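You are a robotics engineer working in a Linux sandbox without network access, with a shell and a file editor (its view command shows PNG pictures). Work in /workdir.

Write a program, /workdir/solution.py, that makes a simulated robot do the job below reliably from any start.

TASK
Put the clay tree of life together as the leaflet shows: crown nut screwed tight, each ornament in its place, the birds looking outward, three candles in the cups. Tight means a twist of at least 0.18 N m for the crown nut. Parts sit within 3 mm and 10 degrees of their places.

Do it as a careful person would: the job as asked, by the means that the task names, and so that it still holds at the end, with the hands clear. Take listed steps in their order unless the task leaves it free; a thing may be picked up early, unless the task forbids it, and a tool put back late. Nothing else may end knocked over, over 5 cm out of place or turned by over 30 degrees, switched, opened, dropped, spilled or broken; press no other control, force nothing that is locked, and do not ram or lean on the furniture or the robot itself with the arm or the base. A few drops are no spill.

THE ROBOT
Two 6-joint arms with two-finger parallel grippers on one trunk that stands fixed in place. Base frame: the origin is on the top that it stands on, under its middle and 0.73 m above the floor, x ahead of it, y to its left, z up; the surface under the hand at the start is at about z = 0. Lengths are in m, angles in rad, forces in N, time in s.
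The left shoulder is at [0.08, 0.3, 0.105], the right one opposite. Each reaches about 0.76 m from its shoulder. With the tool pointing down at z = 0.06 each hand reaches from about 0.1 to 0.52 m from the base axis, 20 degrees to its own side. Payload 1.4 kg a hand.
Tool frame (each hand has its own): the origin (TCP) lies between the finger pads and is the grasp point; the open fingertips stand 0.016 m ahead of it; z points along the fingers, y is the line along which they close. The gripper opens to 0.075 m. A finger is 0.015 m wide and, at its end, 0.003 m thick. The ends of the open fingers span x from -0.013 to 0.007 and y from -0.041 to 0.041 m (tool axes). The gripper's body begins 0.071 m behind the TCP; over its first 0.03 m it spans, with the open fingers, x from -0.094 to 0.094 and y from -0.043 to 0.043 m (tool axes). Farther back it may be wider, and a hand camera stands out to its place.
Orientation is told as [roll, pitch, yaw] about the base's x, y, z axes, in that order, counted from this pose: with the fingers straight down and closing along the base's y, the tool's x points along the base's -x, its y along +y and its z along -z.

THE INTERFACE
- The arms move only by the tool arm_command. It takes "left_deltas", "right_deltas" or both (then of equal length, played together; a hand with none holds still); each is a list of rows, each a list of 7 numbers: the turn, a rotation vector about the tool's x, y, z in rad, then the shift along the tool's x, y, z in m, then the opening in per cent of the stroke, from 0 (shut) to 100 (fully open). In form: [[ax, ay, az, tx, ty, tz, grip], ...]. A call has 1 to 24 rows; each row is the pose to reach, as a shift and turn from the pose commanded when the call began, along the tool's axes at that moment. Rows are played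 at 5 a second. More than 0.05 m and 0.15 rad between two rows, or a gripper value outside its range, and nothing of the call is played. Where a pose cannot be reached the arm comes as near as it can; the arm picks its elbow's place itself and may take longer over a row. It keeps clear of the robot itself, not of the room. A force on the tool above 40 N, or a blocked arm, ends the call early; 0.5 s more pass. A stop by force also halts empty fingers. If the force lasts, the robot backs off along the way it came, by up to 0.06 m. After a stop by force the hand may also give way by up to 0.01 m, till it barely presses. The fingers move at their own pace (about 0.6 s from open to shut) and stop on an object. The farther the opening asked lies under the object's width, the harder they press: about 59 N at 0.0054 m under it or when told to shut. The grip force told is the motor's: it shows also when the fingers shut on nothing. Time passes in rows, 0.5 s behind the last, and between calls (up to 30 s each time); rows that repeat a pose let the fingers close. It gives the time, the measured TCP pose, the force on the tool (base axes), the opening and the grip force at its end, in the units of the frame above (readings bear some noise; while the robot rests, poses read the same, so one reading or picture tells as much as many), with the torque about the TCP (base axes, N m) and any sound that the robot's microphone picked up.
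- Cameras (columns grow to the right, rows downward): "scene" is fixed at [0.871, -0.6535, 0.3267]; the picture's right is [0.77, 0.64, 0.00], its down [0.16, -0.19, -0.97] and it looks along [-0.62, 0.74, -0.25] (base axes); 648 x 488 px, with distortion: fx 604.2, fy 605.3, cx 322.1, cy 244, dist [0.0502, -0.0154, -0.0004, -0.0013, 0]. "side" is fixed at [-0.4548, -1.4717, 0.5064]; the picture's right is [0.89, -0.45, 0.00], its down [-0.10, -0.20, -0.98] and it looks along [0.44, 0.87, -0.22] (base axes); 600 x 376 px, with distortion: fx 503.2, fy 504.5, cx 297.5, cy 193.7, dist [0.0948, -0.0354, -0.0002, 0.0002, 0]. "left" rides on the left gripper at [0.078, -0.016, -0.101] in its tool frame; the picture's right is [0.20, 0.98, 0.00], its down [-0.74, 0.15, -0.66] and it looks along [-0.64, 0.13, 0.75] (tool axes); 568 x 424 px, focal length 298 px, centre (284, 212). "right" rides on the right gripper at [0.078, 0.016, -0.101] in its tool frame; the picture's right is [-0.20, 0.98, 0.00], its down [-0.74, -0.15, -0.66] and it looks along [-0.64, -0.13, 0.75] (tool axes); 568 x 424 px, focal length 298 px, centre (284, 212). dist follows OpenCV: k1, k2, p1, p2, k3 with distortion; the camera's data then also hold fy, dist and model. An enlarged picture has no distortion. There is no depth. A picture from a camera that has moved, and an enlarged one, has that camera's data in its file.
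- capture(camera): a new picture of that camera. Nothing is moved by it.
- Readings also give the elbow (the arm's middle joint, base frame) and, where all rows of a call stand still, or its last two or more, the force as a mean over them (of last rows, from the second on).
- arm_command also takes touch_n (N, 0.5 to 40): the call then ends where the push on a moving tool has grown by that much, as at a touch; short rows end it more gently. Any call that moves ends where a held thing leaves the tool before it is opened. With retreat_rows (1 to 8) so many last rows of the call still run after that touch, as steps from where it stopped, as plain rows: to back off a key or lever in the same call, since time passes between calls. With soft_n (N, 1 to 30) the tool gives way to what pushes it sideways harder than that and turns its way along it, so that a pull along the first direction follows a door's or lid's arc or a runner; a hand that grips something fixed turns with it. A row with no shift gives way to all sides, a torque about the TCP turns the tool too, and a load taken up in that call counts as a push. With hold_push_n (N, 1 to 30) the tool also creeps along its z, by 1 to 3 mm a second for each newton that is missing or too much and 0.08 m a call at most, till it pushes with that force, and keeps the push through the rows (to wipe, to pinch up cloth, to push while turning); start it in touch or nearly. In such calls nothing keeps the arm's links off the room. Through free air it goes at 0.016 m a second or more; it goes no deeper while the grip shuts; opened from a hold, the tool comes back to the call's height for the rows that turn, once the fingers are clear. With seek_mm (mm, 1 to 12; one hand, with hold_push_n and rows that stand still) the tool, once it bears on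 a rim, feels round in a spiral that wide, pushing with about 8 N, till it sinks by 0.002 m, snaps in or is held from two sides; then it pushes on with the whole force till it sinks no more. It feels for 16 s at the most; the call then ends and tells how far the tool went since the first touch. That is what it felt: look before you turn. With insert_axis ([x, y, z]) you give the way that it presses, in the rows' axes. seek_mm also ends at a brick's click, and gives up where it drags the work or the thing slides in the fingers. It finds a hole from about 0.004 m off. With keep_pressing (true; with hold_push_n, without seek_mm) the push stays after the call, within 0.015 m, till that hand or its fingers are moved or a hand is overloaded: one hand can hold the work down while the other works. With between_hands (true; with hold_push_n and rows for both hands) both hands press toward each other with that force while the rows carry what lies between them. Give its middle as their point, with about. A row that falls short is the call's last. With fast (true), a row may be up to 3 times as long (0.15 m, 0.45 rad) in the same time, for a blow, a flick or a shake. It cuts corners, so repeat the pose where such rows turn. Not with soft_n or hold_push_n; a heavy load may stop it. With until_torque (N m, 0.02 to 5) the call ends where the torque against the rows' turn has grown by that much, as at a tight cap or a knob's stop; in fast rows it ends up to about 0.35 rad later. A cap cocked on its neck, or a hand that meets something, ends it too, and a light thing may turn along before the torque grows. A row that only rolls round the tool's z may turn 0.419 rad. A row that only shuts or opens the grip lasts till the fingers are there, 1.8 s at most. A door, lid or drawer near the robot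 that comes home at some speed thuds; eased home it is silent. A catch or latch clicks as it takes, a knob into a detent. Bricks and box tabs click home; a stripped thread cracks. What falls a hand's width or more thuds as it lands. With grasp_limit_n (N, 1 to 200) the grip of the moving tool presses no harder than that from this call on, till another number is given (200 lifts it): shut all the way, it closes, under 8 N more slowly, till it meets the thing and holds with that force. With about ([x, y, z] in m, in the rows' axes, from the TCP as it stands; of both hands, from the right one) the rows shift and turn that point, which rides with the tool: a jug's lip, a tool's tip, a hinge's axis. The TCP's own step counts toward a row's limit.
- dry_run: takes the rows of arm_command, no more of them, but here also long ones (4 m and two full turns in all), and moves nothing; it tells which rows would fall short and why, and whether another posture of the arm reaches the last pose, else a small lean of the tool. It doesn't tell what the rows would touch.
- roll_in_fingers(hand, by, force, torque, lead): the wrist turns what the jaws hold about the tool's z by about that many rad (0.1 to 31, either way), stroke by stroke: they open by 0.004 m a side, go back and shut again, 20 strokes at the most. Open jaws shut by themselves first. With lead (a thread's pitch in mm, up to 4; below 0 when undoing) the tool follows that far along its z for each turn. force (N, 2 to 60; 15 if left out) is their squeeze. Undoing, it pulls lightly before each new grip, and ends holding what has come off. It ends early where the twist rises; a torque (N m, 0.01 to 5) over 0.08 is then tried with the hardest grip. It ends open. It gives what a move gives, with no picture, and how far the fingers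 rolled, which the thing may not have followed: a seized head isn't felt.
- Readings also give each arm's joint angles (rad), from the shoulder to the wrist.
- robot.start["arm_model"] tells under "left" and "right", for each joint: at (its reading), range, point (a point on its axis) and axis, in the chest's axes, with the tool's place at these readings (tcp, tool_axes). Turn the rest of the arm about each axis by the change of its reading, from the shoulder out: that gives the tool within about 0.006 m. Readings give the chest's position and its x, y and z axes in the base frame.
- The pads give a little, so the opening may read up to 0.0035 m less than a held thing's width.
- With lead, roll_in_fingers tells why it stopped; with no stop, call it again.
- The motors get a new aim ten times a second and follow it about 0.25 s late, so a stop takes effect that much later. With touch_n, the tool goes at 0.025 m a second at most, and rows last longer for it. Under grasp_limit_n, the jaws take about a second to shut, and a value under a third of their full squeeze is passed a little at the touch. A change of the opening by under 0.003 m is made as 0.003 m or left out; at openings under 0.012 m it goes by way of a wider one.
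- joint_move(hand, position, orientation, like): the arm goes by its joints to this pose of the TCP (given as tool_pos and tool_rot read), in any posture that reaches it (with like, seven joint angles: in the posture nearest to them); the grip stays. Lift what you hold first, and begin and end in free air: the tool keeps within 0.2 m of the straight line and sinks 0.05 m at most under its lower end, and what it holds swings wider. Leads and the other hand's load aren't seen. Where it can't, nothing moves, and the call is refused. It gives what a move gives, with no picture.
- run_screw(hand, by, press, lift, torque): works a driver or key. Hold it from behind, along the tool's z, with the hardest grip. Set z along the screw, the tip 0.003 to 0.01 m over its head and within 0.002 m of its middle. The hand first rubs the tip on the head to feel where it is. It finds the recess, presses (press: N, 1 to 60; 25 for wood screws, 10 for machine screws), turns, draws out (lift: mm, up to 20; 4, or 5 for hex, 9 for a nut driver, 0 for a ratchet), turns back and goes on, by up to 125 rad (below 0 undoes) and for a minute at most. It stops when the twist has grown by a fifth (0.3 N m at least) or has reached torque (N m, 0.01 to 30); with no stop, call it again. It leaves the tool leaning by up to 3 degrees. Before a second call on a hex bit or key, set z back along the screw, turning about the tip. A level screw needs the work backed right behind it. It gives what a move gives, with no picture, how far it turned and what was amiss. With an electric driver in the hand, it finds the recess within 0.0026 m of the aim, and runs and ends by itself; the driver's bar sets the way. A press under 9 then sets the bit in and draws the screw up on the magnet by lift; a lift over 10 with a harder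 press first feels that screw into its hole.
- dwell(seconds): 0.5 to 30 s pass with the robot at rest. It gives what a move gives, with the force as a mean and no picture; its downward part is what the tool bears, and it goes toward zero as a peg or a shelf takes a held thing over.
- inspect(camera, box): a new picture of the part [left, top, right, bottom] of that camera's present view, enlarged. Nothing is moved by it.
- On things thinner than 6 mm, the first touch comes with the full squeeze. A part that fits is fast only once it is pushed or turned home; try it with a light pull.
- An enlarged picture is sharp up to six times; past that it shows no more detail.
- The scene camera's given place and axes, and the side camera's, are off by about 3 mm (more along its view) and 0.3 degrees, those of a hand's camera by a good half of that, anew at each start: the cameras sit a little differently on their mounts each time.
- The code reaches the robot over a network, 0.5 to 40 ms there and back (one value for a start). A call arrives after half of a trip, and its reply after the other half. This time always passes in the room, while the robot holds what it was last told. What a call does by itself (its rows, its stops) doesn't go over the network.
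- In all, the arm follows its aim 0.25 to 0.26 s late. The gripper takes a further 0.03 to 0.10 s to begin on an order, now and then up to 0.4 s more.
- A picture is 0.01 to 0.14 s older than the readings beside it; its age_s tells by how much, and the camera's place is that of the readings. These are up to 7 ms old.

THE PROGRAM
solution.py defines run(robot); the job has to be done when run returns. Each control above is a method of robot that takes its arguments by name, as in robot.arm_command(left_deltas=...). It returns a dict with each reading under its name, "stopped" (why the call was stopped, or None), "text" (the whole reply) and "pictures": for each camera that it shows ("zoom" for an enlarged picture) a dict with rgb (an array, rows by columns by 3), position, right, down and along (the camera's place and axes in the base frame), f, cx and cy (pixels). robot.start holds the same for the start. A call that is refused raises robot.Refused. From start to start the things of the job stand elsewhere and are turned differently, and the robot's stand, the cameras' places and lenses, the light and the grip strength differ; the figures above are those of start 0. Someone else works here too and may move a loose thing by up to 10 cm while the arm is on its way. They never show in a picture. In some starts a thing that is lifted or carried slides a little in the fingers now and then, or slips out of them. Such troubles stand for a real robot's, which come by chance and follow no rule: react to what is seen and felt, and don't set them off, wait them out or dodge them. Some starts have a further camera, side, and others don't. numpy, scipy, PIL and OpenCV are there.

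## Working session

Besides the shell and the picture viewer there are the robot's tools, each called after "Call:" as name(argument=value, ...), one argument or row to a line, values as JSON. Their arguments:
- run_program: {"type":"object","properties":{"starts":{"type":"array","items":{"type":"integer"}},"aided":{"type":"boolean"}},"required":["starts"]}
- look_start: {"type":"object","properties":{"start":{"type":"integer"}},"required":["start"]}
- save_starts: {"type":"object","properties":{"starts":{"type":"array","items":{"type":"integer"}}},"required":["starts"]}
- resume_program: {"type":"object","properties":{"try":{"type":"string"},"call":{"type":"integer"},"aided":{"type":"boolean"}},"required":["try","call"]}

Start 0 reads:
time_s: 0.0
left_tool_pos: [0.3998, 0.2964, 0.1304]
left_tool_rot: [-0.009, -0.009, 0.009]
left_ft_force: [-0.4, -0.5, 0.0]
left_wrist_torque: [-0.03, 0.02, 0.02]
left_grip_width: 0.0749
left_gripper_force: 0.1
left_joint angles: [0.005, 0.435, 0.0, 1.272, 1.428, 1.562, 0.012]
left_elbow: [0.191, 0.299, 0.345]
right_tool_pos: [0.3997, -0.2969, 0.1308]
right_tool_rot: [0.007, -0.007, -0.005]
right_ft_force: [-0.7, 0.0, 0.1]
right_wrist_torque: [0.03, -0.01, 0.03]
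right_grip_width: 0.0749
right_gripper_force: 0.0
right_joint angles: [0.005, 0.435, 0.0, 1.271, 1.429, 1.564, 0.01]
right_elbow: [0.191, -0.299, 0.345]
chest position: [0.0001, -0.0, 0.1049]
chest axes: [[1.0, 0.0, 0.0], [0.0, 1.0, 0.0], [0.0, 0.0, 1.0]]
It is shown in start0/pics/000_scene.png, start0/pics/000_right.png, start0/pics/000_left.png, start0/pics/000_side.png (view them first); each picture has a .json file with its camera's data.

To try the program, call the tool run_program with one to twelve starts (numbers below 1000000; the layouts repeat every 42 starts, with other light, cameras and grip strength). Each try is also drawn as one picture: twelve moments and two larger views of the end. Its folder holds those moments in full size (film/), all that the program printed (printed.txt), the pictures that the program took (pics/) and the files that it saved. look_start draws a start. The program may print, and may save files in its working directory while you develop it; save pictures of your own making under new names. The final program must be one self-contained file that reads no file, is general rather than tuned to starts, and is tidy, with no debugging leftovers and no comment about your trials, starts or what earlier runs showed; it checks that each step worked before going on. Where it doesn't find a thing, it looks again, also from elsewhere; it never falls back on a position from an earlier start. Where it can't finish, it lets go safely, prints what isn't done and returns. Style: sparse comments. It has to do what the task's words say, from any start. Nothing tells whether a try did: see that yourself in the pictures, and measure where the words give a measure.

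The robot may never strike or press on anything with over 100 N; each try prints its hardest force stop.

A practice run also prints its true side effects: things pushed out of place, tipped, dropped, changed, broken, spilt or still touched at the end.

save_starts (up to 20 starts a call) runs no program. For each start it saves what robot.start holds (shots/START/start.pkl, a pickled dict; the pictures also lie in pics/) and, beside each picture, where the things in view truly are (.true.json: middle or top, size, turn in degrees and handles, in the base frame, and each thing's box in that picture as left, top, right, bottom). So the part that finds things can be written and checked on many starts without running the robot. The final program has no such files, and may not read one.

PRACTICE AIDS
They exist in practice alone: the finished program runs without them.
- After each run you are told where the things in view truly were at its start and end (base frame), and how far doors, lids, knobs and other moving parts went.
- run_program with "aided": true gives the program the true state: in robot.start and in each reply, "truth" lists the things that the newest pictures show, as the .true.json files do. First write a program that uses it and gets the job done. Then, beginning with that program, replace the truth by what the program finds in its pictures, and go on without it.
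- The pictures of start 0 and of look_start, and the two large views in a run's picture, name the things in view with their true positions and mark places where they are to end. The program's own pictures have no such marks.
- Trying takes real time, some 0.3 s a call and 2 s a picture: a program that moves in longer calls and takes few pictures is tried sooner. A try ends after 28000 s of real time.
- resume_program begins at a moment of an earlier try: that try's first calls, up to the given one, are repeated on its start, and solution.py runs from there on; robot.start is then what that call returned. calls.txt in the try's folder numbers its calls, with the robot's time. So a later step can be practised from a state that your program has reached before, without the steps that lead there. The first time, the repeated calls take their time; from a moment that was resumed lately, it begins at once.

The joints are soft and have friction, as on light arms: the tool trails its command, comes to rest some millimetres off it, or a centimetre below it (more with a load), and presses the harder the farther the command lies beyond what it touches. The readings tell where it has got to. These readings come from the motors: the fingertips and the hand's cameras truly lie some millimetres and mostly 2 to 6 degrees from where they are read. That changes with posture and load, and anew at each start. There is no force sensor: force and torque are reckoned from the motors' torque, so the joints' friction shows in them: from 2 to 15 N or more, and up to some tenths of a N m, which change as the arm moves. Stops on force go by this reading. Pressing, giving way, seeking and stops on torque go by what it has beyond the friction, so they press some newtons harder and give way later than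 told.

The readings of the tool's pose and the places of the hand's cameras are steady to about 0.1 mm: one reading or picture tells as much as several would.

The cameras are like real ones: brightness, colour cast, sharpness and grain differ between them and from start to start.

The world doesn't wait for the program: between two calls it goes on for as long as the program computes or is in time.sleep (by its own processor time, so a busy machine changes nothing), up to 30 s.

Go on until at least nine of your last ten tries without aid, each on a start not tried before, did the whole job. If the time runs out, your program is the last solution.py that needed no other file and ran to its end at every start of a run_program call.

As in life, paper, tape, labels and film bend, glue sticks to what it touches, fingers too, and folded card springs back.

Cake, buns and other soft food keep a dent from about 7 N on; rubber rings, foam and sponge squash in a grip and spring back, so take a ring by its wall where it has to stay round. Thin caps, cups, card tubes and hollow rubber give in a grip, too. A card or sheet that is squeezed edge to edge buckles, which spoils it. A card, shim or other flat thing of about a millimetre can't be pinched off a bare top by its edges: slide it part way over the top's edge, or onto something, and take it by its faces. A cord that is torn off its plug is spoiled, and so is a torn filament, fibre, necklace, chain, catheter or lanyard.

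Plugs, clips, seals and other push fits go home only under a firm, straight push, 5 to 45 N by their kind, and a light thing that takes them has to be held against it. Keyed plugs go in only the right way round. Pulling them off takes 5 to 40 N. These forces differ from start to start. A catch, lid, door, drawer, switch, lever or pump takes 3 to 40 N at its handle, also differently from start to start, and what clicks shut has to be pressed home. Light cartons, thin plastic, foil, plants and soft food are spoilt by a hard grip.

```bash
cd /workdir; ls -laR . | head -60; nproc; free -g; python3 -c "import cv2, scipy, numpy; print(cv2.__version__, scipy.__version__, numpy.__version__)"
```

```text
.:
total 16
drwxr-xr-x  4 agent agent 4096 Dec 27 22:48 .
drwxr-xr-x 22 root  root  4096 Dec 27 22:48 ..
drwxr-xr-x  2 agent agent 4096 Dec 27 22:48 pics
drwxr-xr-x  3 agent agent 4096 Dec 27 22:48 start0

./pics:
total 8
drwxr-xr-x 2 agent agent 4096 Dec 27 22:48 .
drwxr-xr-x 4 agent agent 4096 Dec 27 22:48 ..

./start0:
total 12
drwxr-xr-x 3 agent agent 4096 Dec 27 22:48 .
drwxr-xr-x 4 agent agent 4096 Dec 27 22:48 ..
drwxr-xr-x 2 agent agent 4096 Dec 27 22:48 pics

./start0/pics:
total 1528
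drwxr-xr-x 2 agent agent   4096 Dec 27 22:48 .
drwxr-xr-x 3 agent agent   4096 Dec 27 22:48 ..
-rw-r--r-- 1 agent agent    196 Jan  1  1970 000_left.json
-rw-r--r-- 1 agent agent 320279 Jan  1  1970 000_left.png
-rw-r--r-- 1 agent agent    200 Jan  1  1970 000_right.json
-rw-r--r-- 1 agent agent 308316 Jan  1  1970 000_right.png
-rw-r--r-- 1 agent agent    275 Jan  1  1970 000_scene.json
-rw-r--r-- 1 agent agent 492875 Jan  1  1970 000_scene.png
-rw-r--r-- 1 agent agent    277 Jan  1  1970 000_side.json
-rw-r--r-- 1 agent agent 408717 Jan  1  1970 000_side.png
2
               total        used        free      shared  buff/cache   available
Mem:               3           0           3           0           0           3
Swap:              0           0           0
4.12.0 1.16.1 2.3.5
```

View /workdir/start0/pics/000_scene.png

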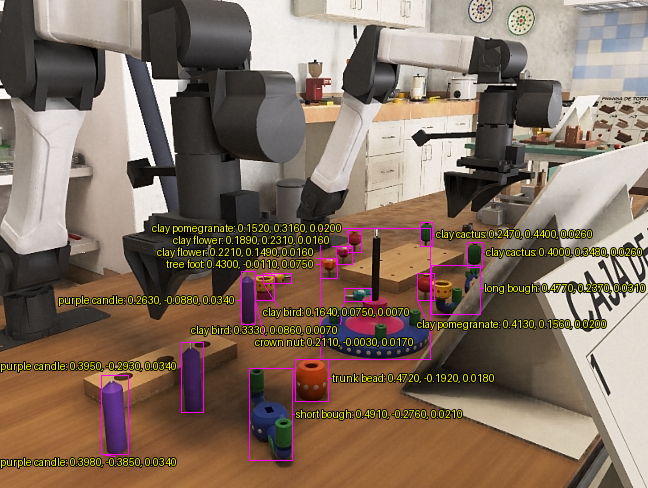

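View /workdir/start0/pics/000_right.png

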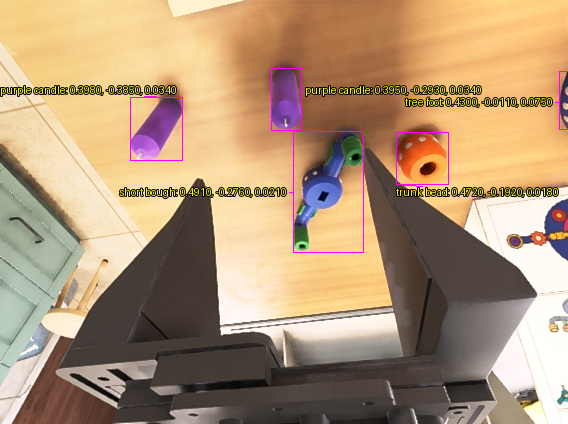

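View /workdir/start0/pics/000_left.png

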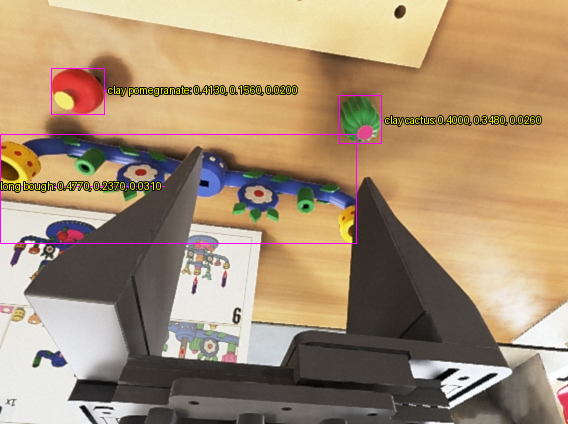

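View /workdir/start0/pics/000_side.png

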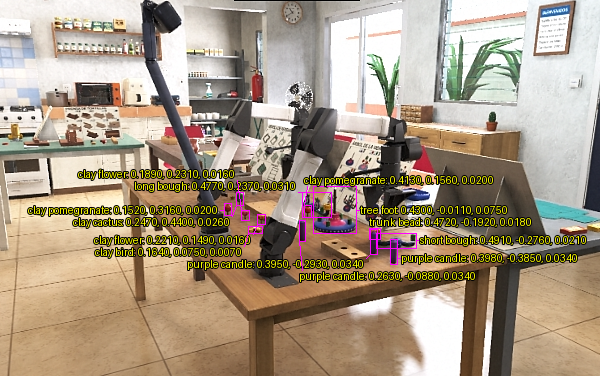

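Call:
save_starts(
  starts=[0,1,2,3,4,5,6,7,8,9,10,11,12,13,14,15,16,17,18,19],
)

```text
shots/0: start.pkl, pics/000_scene.true.json, pics/000_right.true.json, pics/000_left.true.json, pics/000_side.true.json
shots/1: start.pkl, pics/000_scene.true.json, pics/000_right.true.json, pics/000_left.true.json, pics/000_side.true.json
shots/2: start.pkl, pics/000_scene.true.json, pics/000_right.true.json, pics/000_left.true.json, pics/000_side.true.json
shots/3: start.pkl, pics/000_scene.true.json, pics/000_right.true.json, pics/000_left.true.json, pics/000_side.true.json
shots/4: start.pkl, pics/000_scene.true.json, pics/000_right.true.json, pics/000_left.true.json, pics/000_side.true.json
shots/5: start.pkl, pics/000_scene.true.json, pics/000_right.true.json, pics/000_left.true.json, pics/000_side.true.json
shots/6: start.pkl, pics/000_scene.true.json, pics/000_right.true.json, pics/000_left.true.json, pics/000_side.true.json
shots/7: start.pkl, pics/000_scene.true.json, pics/000_right.true.json, pics/000_left.true.json, pics/000_side.true.json
shots/8: start.pkl, pics/000_scene.true.json, pics/000_right.true.json, pics/000_left.true.json, pics/000_side.true.json
shots/9: start.pkl, pics/000_scene.true.json, pics/000_right.true.json, pics/000_left.true.json, pics/000_side.true.json
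shots/10: start.pkl, pics/000_scene.true.json, pics/000_right.true.json, pics/000_left.true.json, pics/000_side.true.json
shots/11: start.pkl, pics/000_scene.true.json, pics/000_right.true.json, pics/000_left.true.json, pics/000_side.true.json
shots/12: start.pkl, pics/000_scene.true.json, pics/000_right.true.json, pics/000_left.true.json, pics/000_side.true.json
shots/13: start.pkl, pics/000_scene.true.json, pics/000_right.true.json, pics/000_left.true.json, pics/000_side.true.json
shots/14: start.pkl, pics/000_scene.true.json, pics/000_right.true.json, pics/000_left.true.json, pics/000_side.true.json
shots/15: start.pkl, pics/000_scene.true.json, pics/000_right.true.json, pics/000_left.true.json, pics/000_side.true.json
shots/16: start.pkl, pics/000_scene.true.json, pics/000_right.true.json, pics/000_left.true.json, pics/000_side.true.json
shots/17: start.pkl, pics/000_scene.true.json, pics/000_right.true.json, pics/000_left.true.json, pics/000_side.true.json
shots/18: start.pkl, pics/000_scene.true.json, pics/000_right.true.json, pics/000_left.true.json, pics/000_side.true.json
shots/19: start.pkl, pics/000_scene.true.json, pics/000_right.true.json, pics/000_left.true.json, pics/000_side.true.json
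```

```bash
cd /workdir; cat start0/pics/*.json
```

```text
{"position": [0.3216, 0.2806, 0.2305], "right": [-0.2092, 0.9778, -0.011], "down": [0.7314, 0.164, 0.662], "along": [0.6491, 0.1305, -0.7495], "f": 297.6, "cx": 284.0, "cy": 212.0, "age_s": 0.034}{"position": [0.3212, -0.2807, 0.2313], "right": [0.2105, 0.9775, 0.0068], "down": [0.7324, -0.1623, 0.6613], "along": [0.6476, -0.1342, -0.7502], "f": 297.6, "cx": 284.0, "cy": 212.0, "age_s": 0.053}{"position": [0.871, -0.6535, 0.3267], "right": [0.7684, 0.64, 0.0], "down": [0.1602, -0.1923, -0.9682], "along": [-0.6196, 0.7439, -0.2503], "f": 604.2, "cx": 322.1, "cy": 244.0, "fy": 605.3, "dist": [0.0502, -0.0154, -0.0004, -0.0013, 0], "model": "radial", "age_s": 0.051}{"position": [-0.4548, -1.4717, 0.5064], "right": [0.8922, -0.4516, 0.0], "down": [-0.0993, -0.1963, -0.9755], "along": [0.4405, 0.8704, -0.22], "f": 503.2, "cx": 297.5, "cy": 193.7, "fy": 504.5, "dist": [0.0948, -0.0354, -0.0002, 0.0002, 0], "model": "radial", "age_s": 0.044}
```

```bash
cd /workdir; ls shots/0 shots/0/pics; cat shots/0/pics/000_scene.true.json; python3 -c "
import pickle
d=pickle.load(open('shots/0/start.pkl','rb'))
for k,v in d.items():
    if k=='pictures':
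        for c,p in v.items(): print(c,{a:(b if a!='rgb' else b.shape) for a,b in p.items()})
    else: print(k,repr(v))
"
```

```text
shots/0:
pics
start.pkl

shots/0/pics:
000_left.json
000_left.png
000_left.true.json
000_right.json
000_right.png
000_right.true.json
000_scene.json
000_scene.png
000_scene.true.json
000_side.json
000_side.png
000_side.true.json
{"time_s": 0.0, "things": [{"name": "tree foot", "centre": [0.43, -0.011, 0.075], "size": [0.148, 0.148, 0.149], "yaw": 84.0, "tilt": 0, "foot_top_z": [0.0, 0.149], "box": [320, 228, 430, 359]}, {"name": "long bough", "centre": [0.477, 0.237, 0.031], "size": [0.3, 0.033, 0.064], "yaw": -94.0, "tilt": 0, "foot_top_z": [-0.001, 0.063], "box": [431, 265, 480, 314]}, {"name": "trunk bead", "centre": [0.472, -0.192, 0.018], "size": [0.034, 0.034, 0.036], "yaw": -124.0, "tilt": 0, "foot_top_z": [0.0, 0.036], "box": [295, 359, 328, 401]}, {"name": "short bough", "centre": [0.491, -0.276, 0.021], "size": [0.12, 0.033, 0.042], "yaw": -31.0, "tilt": 0, "foot_top_z": [0.0, 0.042], "box": [249, 368, 292, 460]}, {"name": "clay cactus", "centre": [0.247, 0.44, 0.026], "size": [0.025, 0.025, 0.051], "yaw": 6.0, "tilt": 0, "foot_top_z": [0.0, 0.051], "box": [420, 222, 432, 246]}, {"name": "clay pomegranate", "centre": [0.413, 0.156, 0.02], "size": [0.028, 0.028, 0.04], "yaw": 179.0, "tilt": 0, "foot_top_z": [0.0, 0.04], "box": [417, 273, 434, 300]}, {"name": "clay flower", "centre": [0.221, 0.149, 0.016], "size": [0.031, 0.031, 0.032], "yaw": 92.0, "tilt": 0, "foot_top_z": [0.0, 0.032], "box": [320, 258, 337, 278]}, {"name": "clay bird", "centre": [0.333, 0.086, 0.007], "size": [0.041, 0.014, 0.048], "yaw": 138.0, "tilt": 90, "foot_top_z": [0.0, 0.014], "box": [344, 288, 371, 301]}, {"name": "clay bird", "centre": [0.164, 0.075,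 0.007], "size": [0.041, 0.014, 0.048], "yaw": -29.0, "tilt": 90, "foot_top_z": [0.0, 0.014], "box": [263, 273, 291, 283]}, {"name": "clay flower", "centre": [0.189, 0.231, 0.016], "size": [0.031, 0.031, 0.032], "yaw": 110.0, "tilt": 0, "foot_top_z": [0.0, 0.032], "box": [336, 246, 352, 264]}, {"name": "clay cactus", "centre": [0.4, 0.348, 0.026], "size": [0.025, 0.025, 0.051], "yaw": -82.0, "tilt": 0, "foot_top_z": [0.0, 0.051], "box": [467, 242, 482, 267]}, {"name": "clay pomegranate", "centre": [0.152, 0.316, 0.02], "size": [0.028, 0.028, 0.04], "yaw": -117.0, "tilt": 0, "foot_top_z": [0.0, 0.04], "box": [348, 230, 361, 252]}, {"name": "purple candle", "centre": [0.395, -0.293, 0.034], "size": [0.018, 0.018, 0.068], "yaw": -51.0, "tilt": 0, "foot_top_z": [0.0, 0.068], "box": [181, 342, 203, 412]}, {"name": "purple candle", "centre": [0.263, -0.088, 0.034], "size": [0.018, 0.018, 0.068], "yaw": 73.0, "tilt": 0, "foot_top_z": [0.0, 0.068], "box": [241, 271, 255, 324]}, {"name": "purple candle", "centre": [0.398, -0.385, 0.034], "size": [0.018, 0.018, 0.068], "yaw": -79.0, "tilt": 0, "foot_top_z": [0.0, 0.068], "box": [101, 375, 128, 454]}, {"name": "crown nut", "centre": [0.211, -0.003, 0.017], "size": [0.03, 0.03, 0.034], "yaw": 17.0, "tilt": 0, "foot_top_z": [0.0, 0.034], "box": [255, 275, 274, 300]}]}stopped None
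text 'time_s: 0.0\nleft_tool_pos: [0.3998, 0.2964, 0.1304]\nleft_tool_rot: [-0.009, -0.009, 0.009]\nleft_ft_force: [-0.4, -0.5, 0.0]\nleft_wrist_torque: [-0.03, 0.02, 0.02]\nleft_grip_width: 0.0749\nleft_gripper_force: 0.1\nleft_joint angles: [0.005, 0.435, 0.0, 1.272, 1.428, 1.562, 0.012]\nleft_elbow: [0.191, 0.299, 0.345]\nright_tool_pos: [0.3997, -0.2969, 0.1308]\nright_tool_rot: [0.007, -0.007, -0.005]\nright_ft_force: [-0.7, 0.0, 0.1]\nright_wrist_torque: [0.03, -0.01, 0.03]\nright_grip_width: 0.0749\nright_gripper_force: 0.0\nright_joint angles: [0.005, 0.435, 0.0, 1.271, 1.429, 1.564, 0.01]\nright_elbow: [0.191, -0.299, 0.345]\nchest position: [0.0001, -0.0, 0.1049]\nchest axes: [[1.0, 0.0, 0.0], [0.0, 1.0, 0.0], [0.0, 0.0, 1.0]]'
time_s 0.0
left_tool_pos [0.3998, 0.2964, 0.1304]
left_tool_rot [-0.009, -0.009, 0.009]
left_ft_force [-0.4, -0.5, 0.0]
left_wrist_torque [-0.03, 0.02, 0.02]
left_grip_width 0.0749
left_gripper_force 0.1
left_joint angles [0.005, 0.435, 0.0, 1.272, 1.428, 1.562, 0.012]
left_elbow [0.191, 0.299, 0.345]
right_tool_pos [0.3997, -0.2969, 0.1308]
right_tool_rot [0.007, -0.007, -0.005]
right_ft_force [-0.7, 0.0, 0.1]
right_wrist_torque [0.03, -0.01, 0.03]
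right_grip_width 0.0749
right_gripper_force 0.0
right_joint angles [0.005, 0.435, 0.0, 1.271, 1.429, 1.564, 0.01]
right_elbow [0.191, -0.299, 0.345]
chest position [0.0001, -0.0, 0.1049]
chest axes [[1.0, 0.0, 0.0], [0.0, 1.0, 0.0], [0.0, 0.0, 1.0]]
scene {'position': array([ 0.871 , -0.6535,  0.3267]), 'right': array([0.7684, 0.64  , 0.    ]), 'down': array([ 0.1602, -0.1923, -0.9682]), 'along': array([-0.6196,  0.7439, -0.2503]), 'f': 604.2, 'cx': 322.1, 'cy': 244.0, 'fy': 605.3, 'dist': array([ 0.0502, -0.0154, -0.0004, -0.0013,  0.    ]), 'model': 'radial', 'age_s': 0.051, 'rgb': (488, 648, 3)}
right {'position': array([ 0.3212, -0.2807,  0.2313]), 'right': array([0.2105, 0.9775, 0.0068]), 'down': array([ 0.7324, -0.1623,  0.6613]), 'along': array([ 0.6476, -0.1342, -0.7502]), 'f': 297.6, 'cx': 284.0, 'cy': 212.0, 'age_s': 0.053, 'rgb': (424, 568, 3)}
left {'position': array([0.3216, 0.2806, 0.2305]), 'right': array([-0.2092,  0.9778, -0.011 ]), 'down': array([0.7314, 0.164 , 0.662 ]), 'along': array([ 0.6491,  0.1305, -0.7495]), 'f': 297.6, 'cx': 284.0, 'cy': 212.0, 'age_s': 0.034, 'rgb': (424, 568, 3)}
side {'position': array([-0.4548, -1.4717,  0.5064]), 'right': array([ 0.8922, -0.4516,  0.    ]), 'down': array([-0.0993, -0.1963, -0.9755]), 'along': array([ 0.4405,  0.8704, -0.22  ]), 'f': 503.2, 'cx': 297.5, 'cy': 193.7, 'fy': 504.5, 'dist': array([ 0.0948, -0.0354, -0.0002,  0.0002,  0.    ]), 'model': 'radial', 'age_s': 0.044, 'rgb': (376, 600, 3)}
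arm_model {'left': {'at': [0.00471, 0.43389, 0.0, 1.27182, 1.42716, 1.56224, 0.01274], 'range': [[-2.58309, 3.01942], [-1.53589, 2.05949], [0.0, 0.0], [0.03491, 3.05433], [-1.53589, 1.53589], [0.03491, 3.10669], [-2.05949, 2.05949]], 'point': [[0.06, 0.3, -0.0409], [0.08, 0.2999, 0.0], [0.08, 0.2999, 0.0], [0.191, 0.2994, 0.2396], [0.4418, 0.2982, 0.2661], [0.482, 0.298, 0.1924], [0.4428, 0.2979, 0.1568]], 'axis': [[0.0, 0.0, -1.0], [0.0048, 1.0, 0.0], [0.0, 0.0, 0.0], [0.0048, 1.0, 0.0], [0.0048, 1.0, 0.0], [1.0, -0.0048, 0.0087], [-0.0087, 0.0086, 0.9999]], 'slides': [False, False, False, False, False, False, False], 'tcp': [0.3999, 0.2964, 0.0254], 'tool_axes': [[-0.9999, -0.008, -0.0086], [-0.0079, 0.9999, -0.0087], [0.0087, -0.0086, -0.9999]]}, 'right': {'at': [0.00454, 0.43424, 0.0, 1.27008, 1.4303, 1.56469, 0.01065], 'range': [[-2.58309, 3.01942], [-1.53589, 2.05949], [0.0, 0.0], [0.03491, 3.05433], [-1.53589, 1.53589], [0.03491, 3.10669], [-2.05949, 2.05949]], 'point': [[0.06, -0.3, -0.0409], [0.08, -0.2999, 0.0], [0.08, -0.2999, 0.0], [0.1911, -0.2994, 0.2395], [0.4419, -0.2982, 0.2664], [0.4819, -0.2981, 0.1927], [0.4426, -0.298, 0.1571]], 'axis': [[0.0, 0.0, 1.0], [-0.0046, 1.0, 0.0], [0.0, 0.0, 0.0], [-0.0046, 1.0, 0.0], [-0.0046, 1.0, 0.0], [-1.0, -0.0046, -0.007], [0.007, 0.0062, -1.0]], 'slides': [False, False, False, False, False, False, False], 'tcp': [0.3996, -0.2969, 0.0258], 'tool_axes': [[-1.0, 0.0061, -0.0069], [0.0061, 1.0, 0.0062], [0.007, 0.0062, -1.0]]}}
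```

Call:
save_starts(
  starts=[20,21,22,23,24,25,26,27,28,29,30,31,32,33,34,35,36,37,38,39],
)

```text
shots/20: start.pkl, pics/000_scene.true.json, pics/000_right.true.json, pics/000_left.true.json, pics/000_side.true.json
shots/21: start.pkl, pics/000_scene.true.json, pics/000_right.true.json, pics/000_left.true.json, pics/000_side.true.json
shots/22: start.pkl, pics/000_scene.true.json, pics/000_right.true.json, pics/000_left.true.json, pics/000_side.true.json
shots/23: start.pkl, pics/000_scene.true.json, pics/000_right.true.json, pics/000_left.true.json, pics/000_side.true.json
shots/24: start.pkl, pics/000_scene.true.json, pics/000_right.true.json, pics/000_left.true.json, pics/000_side.true.json
shots/25: start.pkl, pics/000_scene.true.json, pics/000_right.true.json, pics/000_left.true.json, pics/000_side.true.json
shots/26: start.pkl, pics/000_scene.true.json, pics/000_right.true.json, pics/000_left.true.json, pics/000_side.true.json
shots/27: start.pkl, pics/000_scene.true.json, pics/000_right.true.json, pics/000_left.true.json, pics/000_side.true.json
shots/28: start.pkl, pics/000_scene.true.json, pics/000_right.true.json, pics/000_left.true.json, pics/000_side.true.json
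shots/29: start.pkl, pics/000_scene.true.json, pics/000_right.true.json, pics/000_left.true.json, pics/000_side.true.json
shots/30: start.pkl, pics/000_scene.true.json, pics/000_right.true.json, pics/000_left.true.json, pics/000_side.true.json
shots/31: start.pkl, pics/000_scene.true.json, pics/000_right.true.json, pics/000_left.true.json, pics/000_side.true.json
shots/32: start.pkl, pics/000_scene.true.json, pics/000_right.true.json, pics/000_left.true.json, pics/000_side.true.json
shots/33: start.pkl, pics/000_scene.true.json, pics/000_right.true.json, pics/000_left.true.json, pics/000_side.true.json
shots/34: start.pkl, pics/000_scene.true.json, pics/000_right.true.json, pics/000_left.true.json, pics/000_side.true.json
shots/35: start.pkl, pics/000_scene.true.json, pics/000_right.true.json, pics/000_left.true.json, pics/000_side.true.json
shots/36: start.pkl, pics/000_scene.true.json, pics/000_right.true.json, pics/000_left.true.json, pics/000_side.true.json
shots/37: start.pkl, pics/000_scene.true.json, pics/000_right.true.json, pics/000_left.true.json, pics/000_side.true.json
shots/38: start.pkl, pics/000_scene.true.json, pics/000_right.true.json, pics/000_left.true.json, pics/000_side.true.json
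shots/39: start.pkl, pics/000_scene.true.json, pics/000_right.true.json, pics/000_left.true.json, pics/000_side.true.json
```

Call:
save_starts(
  starts=[40,41],
)

```text
shots/40: start.pkl, pics/000_scene.true.json, pics/000_right.true.json, pics/000_left.true.json, pics/000_side.true.json
shots/41: start.pkl, pics/000_scene.true.json, pics/000_right.true.json, pics/000_left.true.json, pics/000_side.true.json
```

```bash
cd /workdir; mkdir -p tools tmp; cat > tools/lay.py <<'E'
import json,glob,pickle,numpy as np
for s in range(42):
    T={}
    for f in glob.glob(f'shots/{s}/pics/*.true.json'):
        for t in json.load(open(f))['things']:
            T[(t['name'],tuple(t['centre']))]=t
    d=pickle.load(open(f'shots/{s}/start.pkl','rb'))
    print('==',s,list(d['pictures']),d['left_tool_pos'],d['right_tool_pos'],d['chest position'],len(T), d['pictures']['scene']['position'])
    if s<8:
      for k in sorted(T): t=T[k]; print('   ',t['name'],t['centre'],t['size'],t['yaw'],t['tilt'])
E
python3 tools/lay.py
```

```text
== 0 ['scene', 'right', 'left', 'side'] [0.3998, 0.2964, 0.1304] [0.3997, -0.2969, 0.1308] [0.0001, -0.0, 0.1049] 16 [ 0.871  -0.6535  0.3267]
    clay bird [0.164, 0.075, 0.007] [0.041, 0.014, 0.048] -29.0 90
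    clay bird [0.333, 0.086, 0.007] [0.041, 0.014, 0.048] 138.0 90
    clay cactus [0.247, 0.44, 0.026] [0.025, 0.025, 0.051] 6.0 0
    clay cactus [0.4, 0.348, 0.026] [0.025, 0.025, 0.051] -82.0 0
    clay flower [0.189, 0.231, 0.016] [0.031, 0.031, 0.032] 110.0 0
    clay flower [0.221, 0.149, 0.016] [0.031, 0.031, 0.032] 92.0 0
    clay pomegranate [0.152, 0.316, 0.02] [0.028, 0.028, 0.04] -117.0 0
    clay pomegranate [0.413, 0.156, 0.02] [0.028, 0.028, 0.04] 179.0 0
    crown nut [0.211, -0.003, 0.017] [0.03, 0.03, 0.034] 17.0 0
    long bough [0.477, 0.237, 0.031] [0.3, 0.033, 0.064] -94.0 0
    purple candle [0.263, -0.088, 0.034] [0.018, 0.018, 0.068] 73.0 0
    purple candle [0.395, -0.293, 0.034] [0.018, 0.018, 0.068] -51.0 0
    purple candle [0.398, -0.385, 0.034] [0.018, 0.018, 0.068] -79.0 0
    short bough [0.491, -0.276, 0.021] [0.12, 0.033, 0.042] -31.0 0
    tree foot [0.43, -0.011, 0.075] [0.148, 0.148, 0.149] 84.0 0
    trunk bead [0.472, -0.192, 0.018] [0.034, 0.034, 0.036] -124.0 0
== 1 ['scene', 'right', 'left', 'side'] [0.3992, 0.2967, 0.1309] [0.3999, -0.297, 0.1306] [0.0, -0.0002, 0.1048] 16 [ 0.0277 -0.1486  1.0762]
    clay bird [0.332, 0.334, 0.007] [0.041, 0.014, 0.048] -153.0 90
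    clay bird [0.392, 0.366, 0.007] [0.041, 0.014, 0.048] 132.0 90
    clay cactus [0.126, 0.057, 0.026] [0.025, 0.025, 0.051] 109.0 0
    clay cactus [0.441, 0.147, 0.026] [0.025, 0.025, 0.051] -102.0 0
    clay flower [0.294, 0.377, 0.016] [0.031, 0.031, 0.032] -61.0 0
    clay flower [0.589, 0.18, 0.016] [0.031, 0.031, 0.032] -22.0 0
    clay pomegranate [0.169, 0.153, 0.02] [0.028, 0.028, 0.04] -175.0 0
    clay pomegranate [0.39, 0.203, 0.02] [0.028, 0.028, 0.04] 58.0 0
    crown nut [0.46, -0.122, 0.017] [0.03, 0.03, 0.034] -137.0 0
    long bough [0.501, 0.155, 0.031] [0.3, 0.033, 0.064] -91.0 0
    purple candle [0.191, -0.478, 0.034] [0.018, 0.018, 0.068] -140.0 0
    purple candle [0.216, -0.229, 0.034] [0.018, 0.018, 0.068] -172.0 0
    purple candle [0.297, -0.229, 0.034] [0.018, 0.018, 0.068] -42.0 0
    short bough [0.439, -0.444, 0.021] [0.12, 0.033, 0.042] 97.0 0
    tree foot [0.292, -0.06, 0.075] [0.148, 0.148, 0.149] 22.0 0
    trunk bead [0.436, -0.043, 0.018] [0.034, 0.034, 0.036] 126.0 0
== 2 ['scene', 'right', 'left', 'side'] [0.4001, 0.2965, 0.1323] [0.4003, -0.2965, 0.1305] [-0.0, 0.0, 0.1051] 16 [0.0859 0.1306 1.1198]
    clay bird [0.179, 0.307, 0.007] [0.041, 0.014, 0.048] -139.0 90
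    clay bird [0.231, 0.183, 0.007] [0.041, 0.014, 0.048] 5.0 90
    clay cactus [0.125, 0.397, 0.026] [0.025, 0.025, 0.051] -94.0 0
    clay cactus [0.19, 0.21, 0.012] [0.025, 0.025, 0.051] -75.0 92
    clay flower [0.175, 0.441, 0.016] [0.031, 0.031, 0.032] 91.0 0
    clay flower [0.228, 0.496, 0.016] [0.031, 0.031, 0.032] 147.0 0
    clay pomegranate [0.18, -0.01, 0.02] [0.028, 0.028, 0.04] -145.0 0
    clay pomegranate [0.378, 0.568, 0.02] [0.028, 0.028, 0.04] 40.0 0
    crown nut [0.14, 0.175, 0.017] [0.03, 0.03, 0.034] -132.0 0
    long bough [0.431, 0.378, 0.031] [0.3, 0.033, 0.064] -85.0 0
    purple candle [0.112, -0.131, 0.034] [0.018, 0.018, 0.068] 147.0 0
    purple candle [0.414, -0.222, 0.034] [0.018, 0.018, 0.068] 141.0 0
    purple candle [0.438, -0.053, 0.034] [0.018, 0.018, 0.068] 62.0 0
    short bough [0.476, 0.081, 0.021] [0.12, 0.033, 0.042] -63.0 0
    tree foot [0.324, 0.071, 0.075] [0.148, 0.148, 0.149] -80.0 0
    trunk bead [0.189, -0.1, 0.018] [0.034, 0.034, 0.036] 126.0 0
== 3 ['scene', 'right', 'left', 'side'] [0.3992, 0.2966, 0.1282] [0.3998, -0.2964, 0.1305] [-0.0001, 0.0001, 0.1049] 16 [-0.0865 -0.4044  1.4434]
    clay bird [0.19, 0.213, 0.007] [0.041, 0.014, 0.048] -81.0 90
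    clay bird [0.489, -0.007, 0.007] [0.041, 0.014, 0.048] -144.0 90
    clay cactus [0.128, -0.026, 0.026] [0.025, 0.025, 0.051] -178.0 0
    clay cactus [0.304, 0.408, 0.026] [0.025, 0.025, 0.051] -92.0 0
    clay flower [0.173, 0.163, 0.016] [0.031, 0.031, 0.032] 164.0 0
    clay flower [0.423, 0.095, 0.016] [0.031, 0.031, 0.032] 51.0 0
    clay pomegranate [0.419, 0.182, 0.02] [0.028, 0.028, 0.04] 93.0 0
    clay pomegranate [0.442, -0.09, 0.02] [0.028, 0.028, 0.04] 128.0 0
    crown nut [0.186, -0.049, 0.017] [0.03, 0.03, 0.034] 5.0 0
    long bough [0.502, 0.195, 0.031] [0.3, 0.033, 0.064] -90.0 0
    purple candle [0.11, -0.179, 0.034] [0.018, 0.018, 0.068] -123.0 0
    purple candle [0.181, -0.368, 0.034] [0.018, 0.018, 0.068] -100.0 0
    purple candle [0.527, -0.411, 0.034] [0.018, 0.018, 0.068] -179.0 0
    short bough [0.42, -0.315, 0.021] [0.12, 0.033, 0.042] 81.0 0
    tree foot [0.329, -0.035, 0.075] [0.148, 0.148, 0.149] -88.0 0
    trunk bead [0.441, -0.175, 0.018] [0.034, 0.034, 0.036] 179.0 0
== 4 ['scene', 'right', 'left', 'side'] [0.3998, 0.2964, 0.1306] [0.3995, -0.2965, 0.1309] [0.0001, 0.0, 0.105] 16 [-0.0857 -0.0376  1.4088]
    clay bird [0.172, 0.404, 0.015] [0.041, 0.014, 0.048] -162.0 65
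    clay bird [0.515, 0.243, 0.007] [0.041, 0.014, 0.048] 38.0 90
    clay cactus [0.1, 0.12, 0.026] [0.025, 0.025, 0.051] -93.0 0
    clay cactus [0.242, 0.378, 0.026] [0.025, 0.025, 0.051] 15.0 0
    clay flower [0.133, 0.22, 0.016] [0.031, 0.031, 0.032] 132.0 0
    clay flower [0.149, -0.003, 0.016] [0.031, 0.031, 0.032] -118.0 0
    clay pomegranate [0.341, 0.16, 0.02] [0.028, 0.028, 0.04] 72.0 0
    clay pomegranate [0.401, -0.143, 0.02] [0.028, 0.028, 0.04] -82.0 0
    crown nut [0.398, -0.32, 0.017] [0.03, 0.03, 0.034] -162.0 0
    long bough [0.403, 0.177, 0.031] [0.3, 0.033, 0.064] 87.0 0
    purple candle [0.114, -0.154, 0.034] [0.018, 0.018, 0.068] 114.0 0
    purple candle [0.218, -0.431, 0.034] [0.018, 0.018, 0.068] 125.0 0
    purple candle [0.42, -0.043, 0.034] [0.018, 0.018, 0.068] -156.0 0
    short bough [0.386, -0.234, 0.021] [0.12, 0.033, 0.042] 33.0 0
    tree foot [0.28, -0.037, 0.075] [0.148, 0.148, 0.149] -89.0 0
    trunk bead [0.161, -0.145, 0.018] [0.034, 0.034, 0.036] -11.0 0
== 5 ['scene', 'right', 'left', 'side'] [0.3966, 0.2963, 0.1314] [0.4001, -0.2966, 0.1308] [-0.0002, 0.0, 0.105] 16 [0.5396 0.075  1.4334]
    clay bird [0.348, -0.373, 0.007] [0.041, 0.014, 0.048] 38.0 90
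    clay bird [0.445, -0.029, 0.007] [0.041, 0.014, 0.048] -90.0 90
    clay cactus [0.167, 0.079, 0.026] [0.025, 0.025, 0.051] 116.0 0
    clay cactus [0.498, 0.002, 0.026] [0.025, 0.025, 0.051] -109.0 0
    clay flower [0.32, 0.208, 0.016] [0.031, 0.031, 0.032] -88.0 0
    clay flower [0.448, -0.113, 0.016] [0.031, 0.031, 0.032] 166.0 0
    clay pomegranate [0.068, -0.101, 0.02] [0.028, 0.028, 0.04] -56.0 0
    clay pomegranate [0.298, 0.291, 0.02] [0.028, 0.028, 0.04] 105.0 0
    crown nut [0.486, -0.186, 0.017] [0.03, 0.03, 0.034] -33.0 0
    long bough [0.544, 0.165, 0.031] [0.3, 0.033, 0.064] -5.0 0
    purple candle [0.486, -0.456, 0.034] [0.018, 0.018, 0.068] -58.0 0
    purple candle [0.489, -0.277, 0.034] [0.018, 0.018, 0.068] -92.0 0
    purple candle [0.506, -0.551, 0.034] [0.018, 0.018, 0.068] -32.0 0
    short bough [0.44, -0.401, 0.021] [0.12, 0.033, 0.042] 170.0 0
    tree foot [0.308, -0.194, 0.075] [0.148, 0.148, 0.149] -139.0 0
    trunk bead [0.207, -0.36, 0.018] [0.034, 0.034, 0.036] 154.0 0
== 6 ['scene', 'right', 'left', 'side'] [0.3995, 0.2959, 0.13] [0.3996, -0.2965, 0.1307] [0.0001, 0.0001, 0.1049] 16 [-0.0678 -0.1963  1.0443]
    clay bird [0.34, 0.195, 0.007] [0.041, 0.014, 0.048] 16.0 90
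    clay bird [0.465, -0.05, 0.007] [0.041, 0.014, 0.048] 115.0 90
    clay cactus [0.131, 0.28, 0.026] [0.025, 0.025, 0.051] 92.0 0
    clay cactus [0.261, 0.38, 0.026] [0.025, 0.025, 0.051] -10.0 0
    clay flower [0.345, 0.137, 0.016] [0.031, 0.031, 0.032] 10.0 0
    clay flower [0.418, 0.033, 0.016] [0.031, 0.031, 0.032] 157.0 0
    clay pomegranate [0.059, 0.09, 0.02] [0.028, 0.028, 0.04] -75.0 0
    clay pomegranate [0.325, 0.359, 0.02] [0.028, 0.028, 0.04] 36.0 0
    crown nut [0.425, -0.088, 0.017] [0.03, 0.03, 0.034] 170.0 0
    long bough [0.429, 0.261, 0.031] [0.3, 0.033, 0.064] 87.0 0
    purple candle [0.009, -0.102, 0.034] [0.018, 0.018, 0.068] 95.0 0
    purple candle [0.079, -0.122, 0.034] [0.018, 0.018, 0.068] 121.0 0
    purple candle [0.24, -0.198, 0.034] [0.018, 0.018, 0.068] 124.0 0
    short bough [0.356, -0.089, 0.021] [0.12, 0.033, 0.042] -99.0 0
    tree foot [0.197, -0.045, 0.075] [0.148, 0.148, 0.149] -173.0 0
    trunk bead [0.4, -0.205, 0.018] [0.034, 0.034, 0.036] 171.0 0
== 7 ['scene', 'right', 'left', 'side'] [0.3996, 0.2962, 0.1318] [0.3996, -0.2972, 0.1309] [0.0002, 0.0, 0.105] 16 [-0.4685  1.0799  1.2898]
    clay bird [0.101, 0.033, 0.007] [0.041, 0.014, 0.048] 79.0 90
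    clay bird [0.184, -0.183, 0.007] [0.041, 0.014, 0.048] -77.0 90
    clay cactus [0.168, -0.062, 0.026] [0.025, 0.025, 0.051] -49.0 0
    clay cactus [0.197, 0.241, 0.026] [0.025, 0.025, 0.051] 81.0 0
    clay flower [0.206, -0.168, 0.016] [0.031, 0.031, 0.032] -23.0 0
    clay flower [0.346, 0.318, 0.016] [0.031, 0.031, 0.032] 113.0 0
    clay pomegranate [0.146, 0.087, 0.012] [0.028, 0.028, 0.04] -6.0 68
    clay pomegranate [0.522, 0.263, 0.02] [0.028, 0.028, 0.04] 158.0 0
    crown nut [0.428, -0.222, 0.017] [0.03, 0.03, 0.034] 131.0 0
    long bough [0.454, 0.239, 0.031] [0.3, 0.033, 0.064] -85.0 0
    purple candle [0.219, -0.303, 0.034] [0.018, 0.018, 0.068] 5.0 0
    purple candle [0.237, -0.258, 0.034] [0.018, 0.018, 0.068] -70.0 0
    purple candle [0.36, -0.209, 0.034] [0.018, 0.018, 0.068] 82.0 0
    short bough [0.475, -0.421, 0.021] [0.12, 0.033, 0.042] -119.0 0
    tree foot [0.331, -0.076, 0.075] [0.148, 0.148, 0.149] -80.0 0
    trunk bead [0.482, -0.139, 0.018] [0.034, 0.034, 0.036] -82.0 0
== 8 ['scene', 'right', 'left', 'side'] [0.3993, 0.2965, 0.1341] [0.4002, -0.2968, 0.1305] [0.0002, 0.0, 0.105] 16 [ 0.0567 -0.0648  1.126 ]
== 9 ['scene', 'right', 'left', 'side'] [0.3997, 0.2966, 0.115] [0.3996, -0.2967, 0.1308] [-0.0001, -0.0001, 0.1052] 16 [0.2524 0.1626 1.1406]
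== 10 ['scene', 'right', 'left', 'side'] [0.3997, 0.296, 0.1301] [0.3996, -0.2967, 0.1303] [-0.0002, -0.0, 0.105] 16 [0.5279 0.261  1.4791]
== 11 ['scene', 'right', 'left', 'side'] [0.3992, 0.2967, 0.1301] [0.3997, -0.2969, 0.1308] [-0.0001, -0.0, 0.105] 16 [0.2245 0.0446 1.0845]
== 12 ['scene', 'right', 'left', 'side'] [0.3998, 0.2964, 0.1107] [0.3998, -0.2971, 0.1309] [-0.0, -0.0, 0.105] 16 [-0.1342  0.3588  1.4292]
== 13 ['scene', 'right', 'left', 'side'] [0.3997, 0.2964, 0.1346] [0.3998, -0.2967, 0.1308] [-0.0, -0.0001, 0.105] 16 [ 1.0517 -1.4138  0.9982]
== 14 ['scene', 'right', 'left', 'side'] [0.3992, 0.2964, 0.13] [0.3996, -0.2965, 0.1305] [-0.0, 0.0, 0.105] 16 [ 0.107  -0.1037  1.0972]
== 15 ['scene', 'right', 'left', 'side'] [0.3988, 0.297, 0.1303] [0.3994, -0.2961, 0.1307] [0.0002, 0.0001, 0.1049] 16 [0.1482 0.2164 1.5294]
== 16 ['scene', 'right', 'left', 'side'] [0.3993, 0.2966, 0.1305] [0.3995, -0.2969, 0.1309] [0.0001, 0.0, 0.1052] 16 [-0.3271  0.5996  1.2646]
== 17 ['scene', 'right', 'left', 'side'] [0.3999, 0.2963, 0.1306] [0.3997, -0.2972, 0.1307] [-0.0, 0.0002, 0.1051] 16 [ 0.0855 -0.1955  1.0982]
== 18 ['scene', 'right', 'left', 'side'] [0.399, 0.2964, 0.1234] [0.3995, -0.2966, 0.1307] [-0.0001, 0.0002, 0.1051] 16 [-0.0067 -0.2406  1.0908]
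== 19 ['scene', 'right', 'left', 'side'] [0.3996, 0.2963, 0.1303] [0.3996, -0.2969, 0.1307] [-0.0002, -0.0001, 0.105] 16 [0.0307 0.0087 1.1177]
== 20 ['scene', 'right', 'left', 'side'] [0.3997, 0.2968, 0.1246] [0.3998, -0.2965, 0.1188] [-0.0, 0.0001, 0.105] 16 [-0.0681 -0.1766  1.4132]
== 21 ['scene', 'right', 'left', 'side'] [0.3992, 0.2968, 0.1306] [0.1569, -0.5369, 0.1311] [-0.0001, -0.0002, 0.105] 16 [ 1.0022 -0.516   0.8878]
== 22 ['scene', 'right', 'left', 'side'] [0.3995, 0.296, 0.1246] [0.3997, -0.2969, 0.1305] [0.0, 0.0001, 0.1048] 16 [ 0.0934 -0.1952  1.1342]
== 23 ['scene', 'right', 'left', 'side'] [0.3995, 0.296, 0.1295] [0.3995, -0.2979, 0.1309] [-0.0002, -0.0001, 0.105] 16 [0.2933 0.2357 1.5043]
== 24 ['scene', 'right', 'left', 'side'] [0.3997, 0.2969, 0.1303] [0.3998, -0.297, 0.1308] [-0.0002, 0.0, 0.1051] 16 [1.1197 0.3108 1.133 ]
== 25 ['scene', 'right', 'left', 'side'] [0.3996, 0.2966, 0.1121] [0.3995, -0.2967, 0.1308] [-0.0, 0.0001, 0.1051] 16 [0.0044 0.0436 1.1623]
== 26 ['scene', 'right', 'left', 'side'] [0.4, 0.2963, 0.1302] [0.3997, -0.2976, 0.1304] [-0.0, 0.0, 0.1049] 16 [0.0775 0.0235 1.139 ]
== 27 ['scene', 'right', 'left', 'side'] [0.3992, 0.2964, 0.1378] [0.3967, -0.2969, 0.1319] [-0.0002, -0.0001, 0.105] 16 [0.259  0.0316 1.1121]
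== 28 ['scene', 'right', 'left', 'side'] [0.3994, 0.2964, 0.1327] [0.3985, -0.2967, 0.1317] [0.0001, 0.0, 0.1051] 16 [0.0748 0.2848 1.1044]
== 29 ['scene', 'right', 'left', 'side'] [0.3998, 0.2969, 0.1179] [0.3992, -0.2969, 0.131] [-0.0001, 0.0, 0.1049] 16 [ 0.2983 -0.2022  1.1171]
== 30 ['scene', 'right', 'left', 'side'] [0.3992, 0.2962, 0.1196] [0.3999, -0.2967, 0.1314] [-0.0, 0.0, 0.1052] 16 [ 0.4648 -1.7647  0.5207]
== 31 ['scene', 'right', 'left', 'side'] [0.3999, 0.2964, 0.1293] [0.3996, -0.2968, 0.1309] [-0.0001, 0.0, 0.1051] 16 [ 0.0423 -0.2031  1.1432]
== 32 ['scene', 'right', 'left', 'side'] [0.3993, 0.2973, 0.1335] [0.3994, -0.2968, 0.1342] [0.0001, 0.0, 0.1051] 16 [-0.1637  0.0532  1.0807]
== 33 ['scene', 'right', 'left', 'side'] [0.3996, 0.2969, 0.1304] [0.3998, -0.2971, 0.1306] [0.0001, 0.0001, 0.1051] 16 [0.0242 0.1459 1.1155]
== 34 ['scene', 'right', 'left', 'side'] [0.3999, 0.2968, 0.1362] [0.3998, -0.2966, 0.1307] [0.0, 0.0001, 0.1052] 16 [-1.1000e-03 -2.5000e-02  1.1256e+00]
== 35 ['scene', 'right', 'left', 'side'] [0.3996, 0.296, 0.1304] [0.3996, -0.2964, 0.1308] [0.0, -0.0, 0.1052] 16 [ 0.0185 -0.1507  1.0445]
== 36 ['scene', 'right', 'left', 'side'] [0.2092, 0.5129, 0.1302] [0.3997, -0.2972, 0.1312] [-0.0, 0.0, 0.1051] 16 [ 0.1195 -0.019   1.064 ]
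== 37 ['scene', 'right', 'left', 'side'] [0.3993, 0.2969, 0.1159] [0.3997, -0.2968, 0.1306] [0.0, -0.0001, 0.105] 16 [0.0563 0.0325 1.4671]
== 38 ['scene', 'right', 'left', 'side'] [0.3993, 0.2963, 0.1303] [0.3992, -0.297, 0.1309] [-0.0001, 0.0, 0.1049] 16 [ 0.5684 -0.0928  1.0724]
== 39 ['scene', 'right', 'left', 'side'] [0.2141, 0.5099, 0.1155] [0.3991, -0.297, 0.1309] [0.0001, -0.0001, 0.1049] 16 [0.0326 0.0161 1.0862]
== 40 ['scene', 'right', 'left', 'side'] [0.3996, 0.2965, 0.1192] [0.3993, -0.2964, 0.1307] [0.0, -0.0002, 0.105] 16 [-0.0096 -0.1761  1.0846]
== 41 ['scene', 'right', 'left', 'side'] [0.3998, 0.2964, 0.1304] [0.3994, -0.2967, 0.1308] [-0.0, -0.0, 0.105] 16 [-0.1203 -0.0292  1.0519]
```

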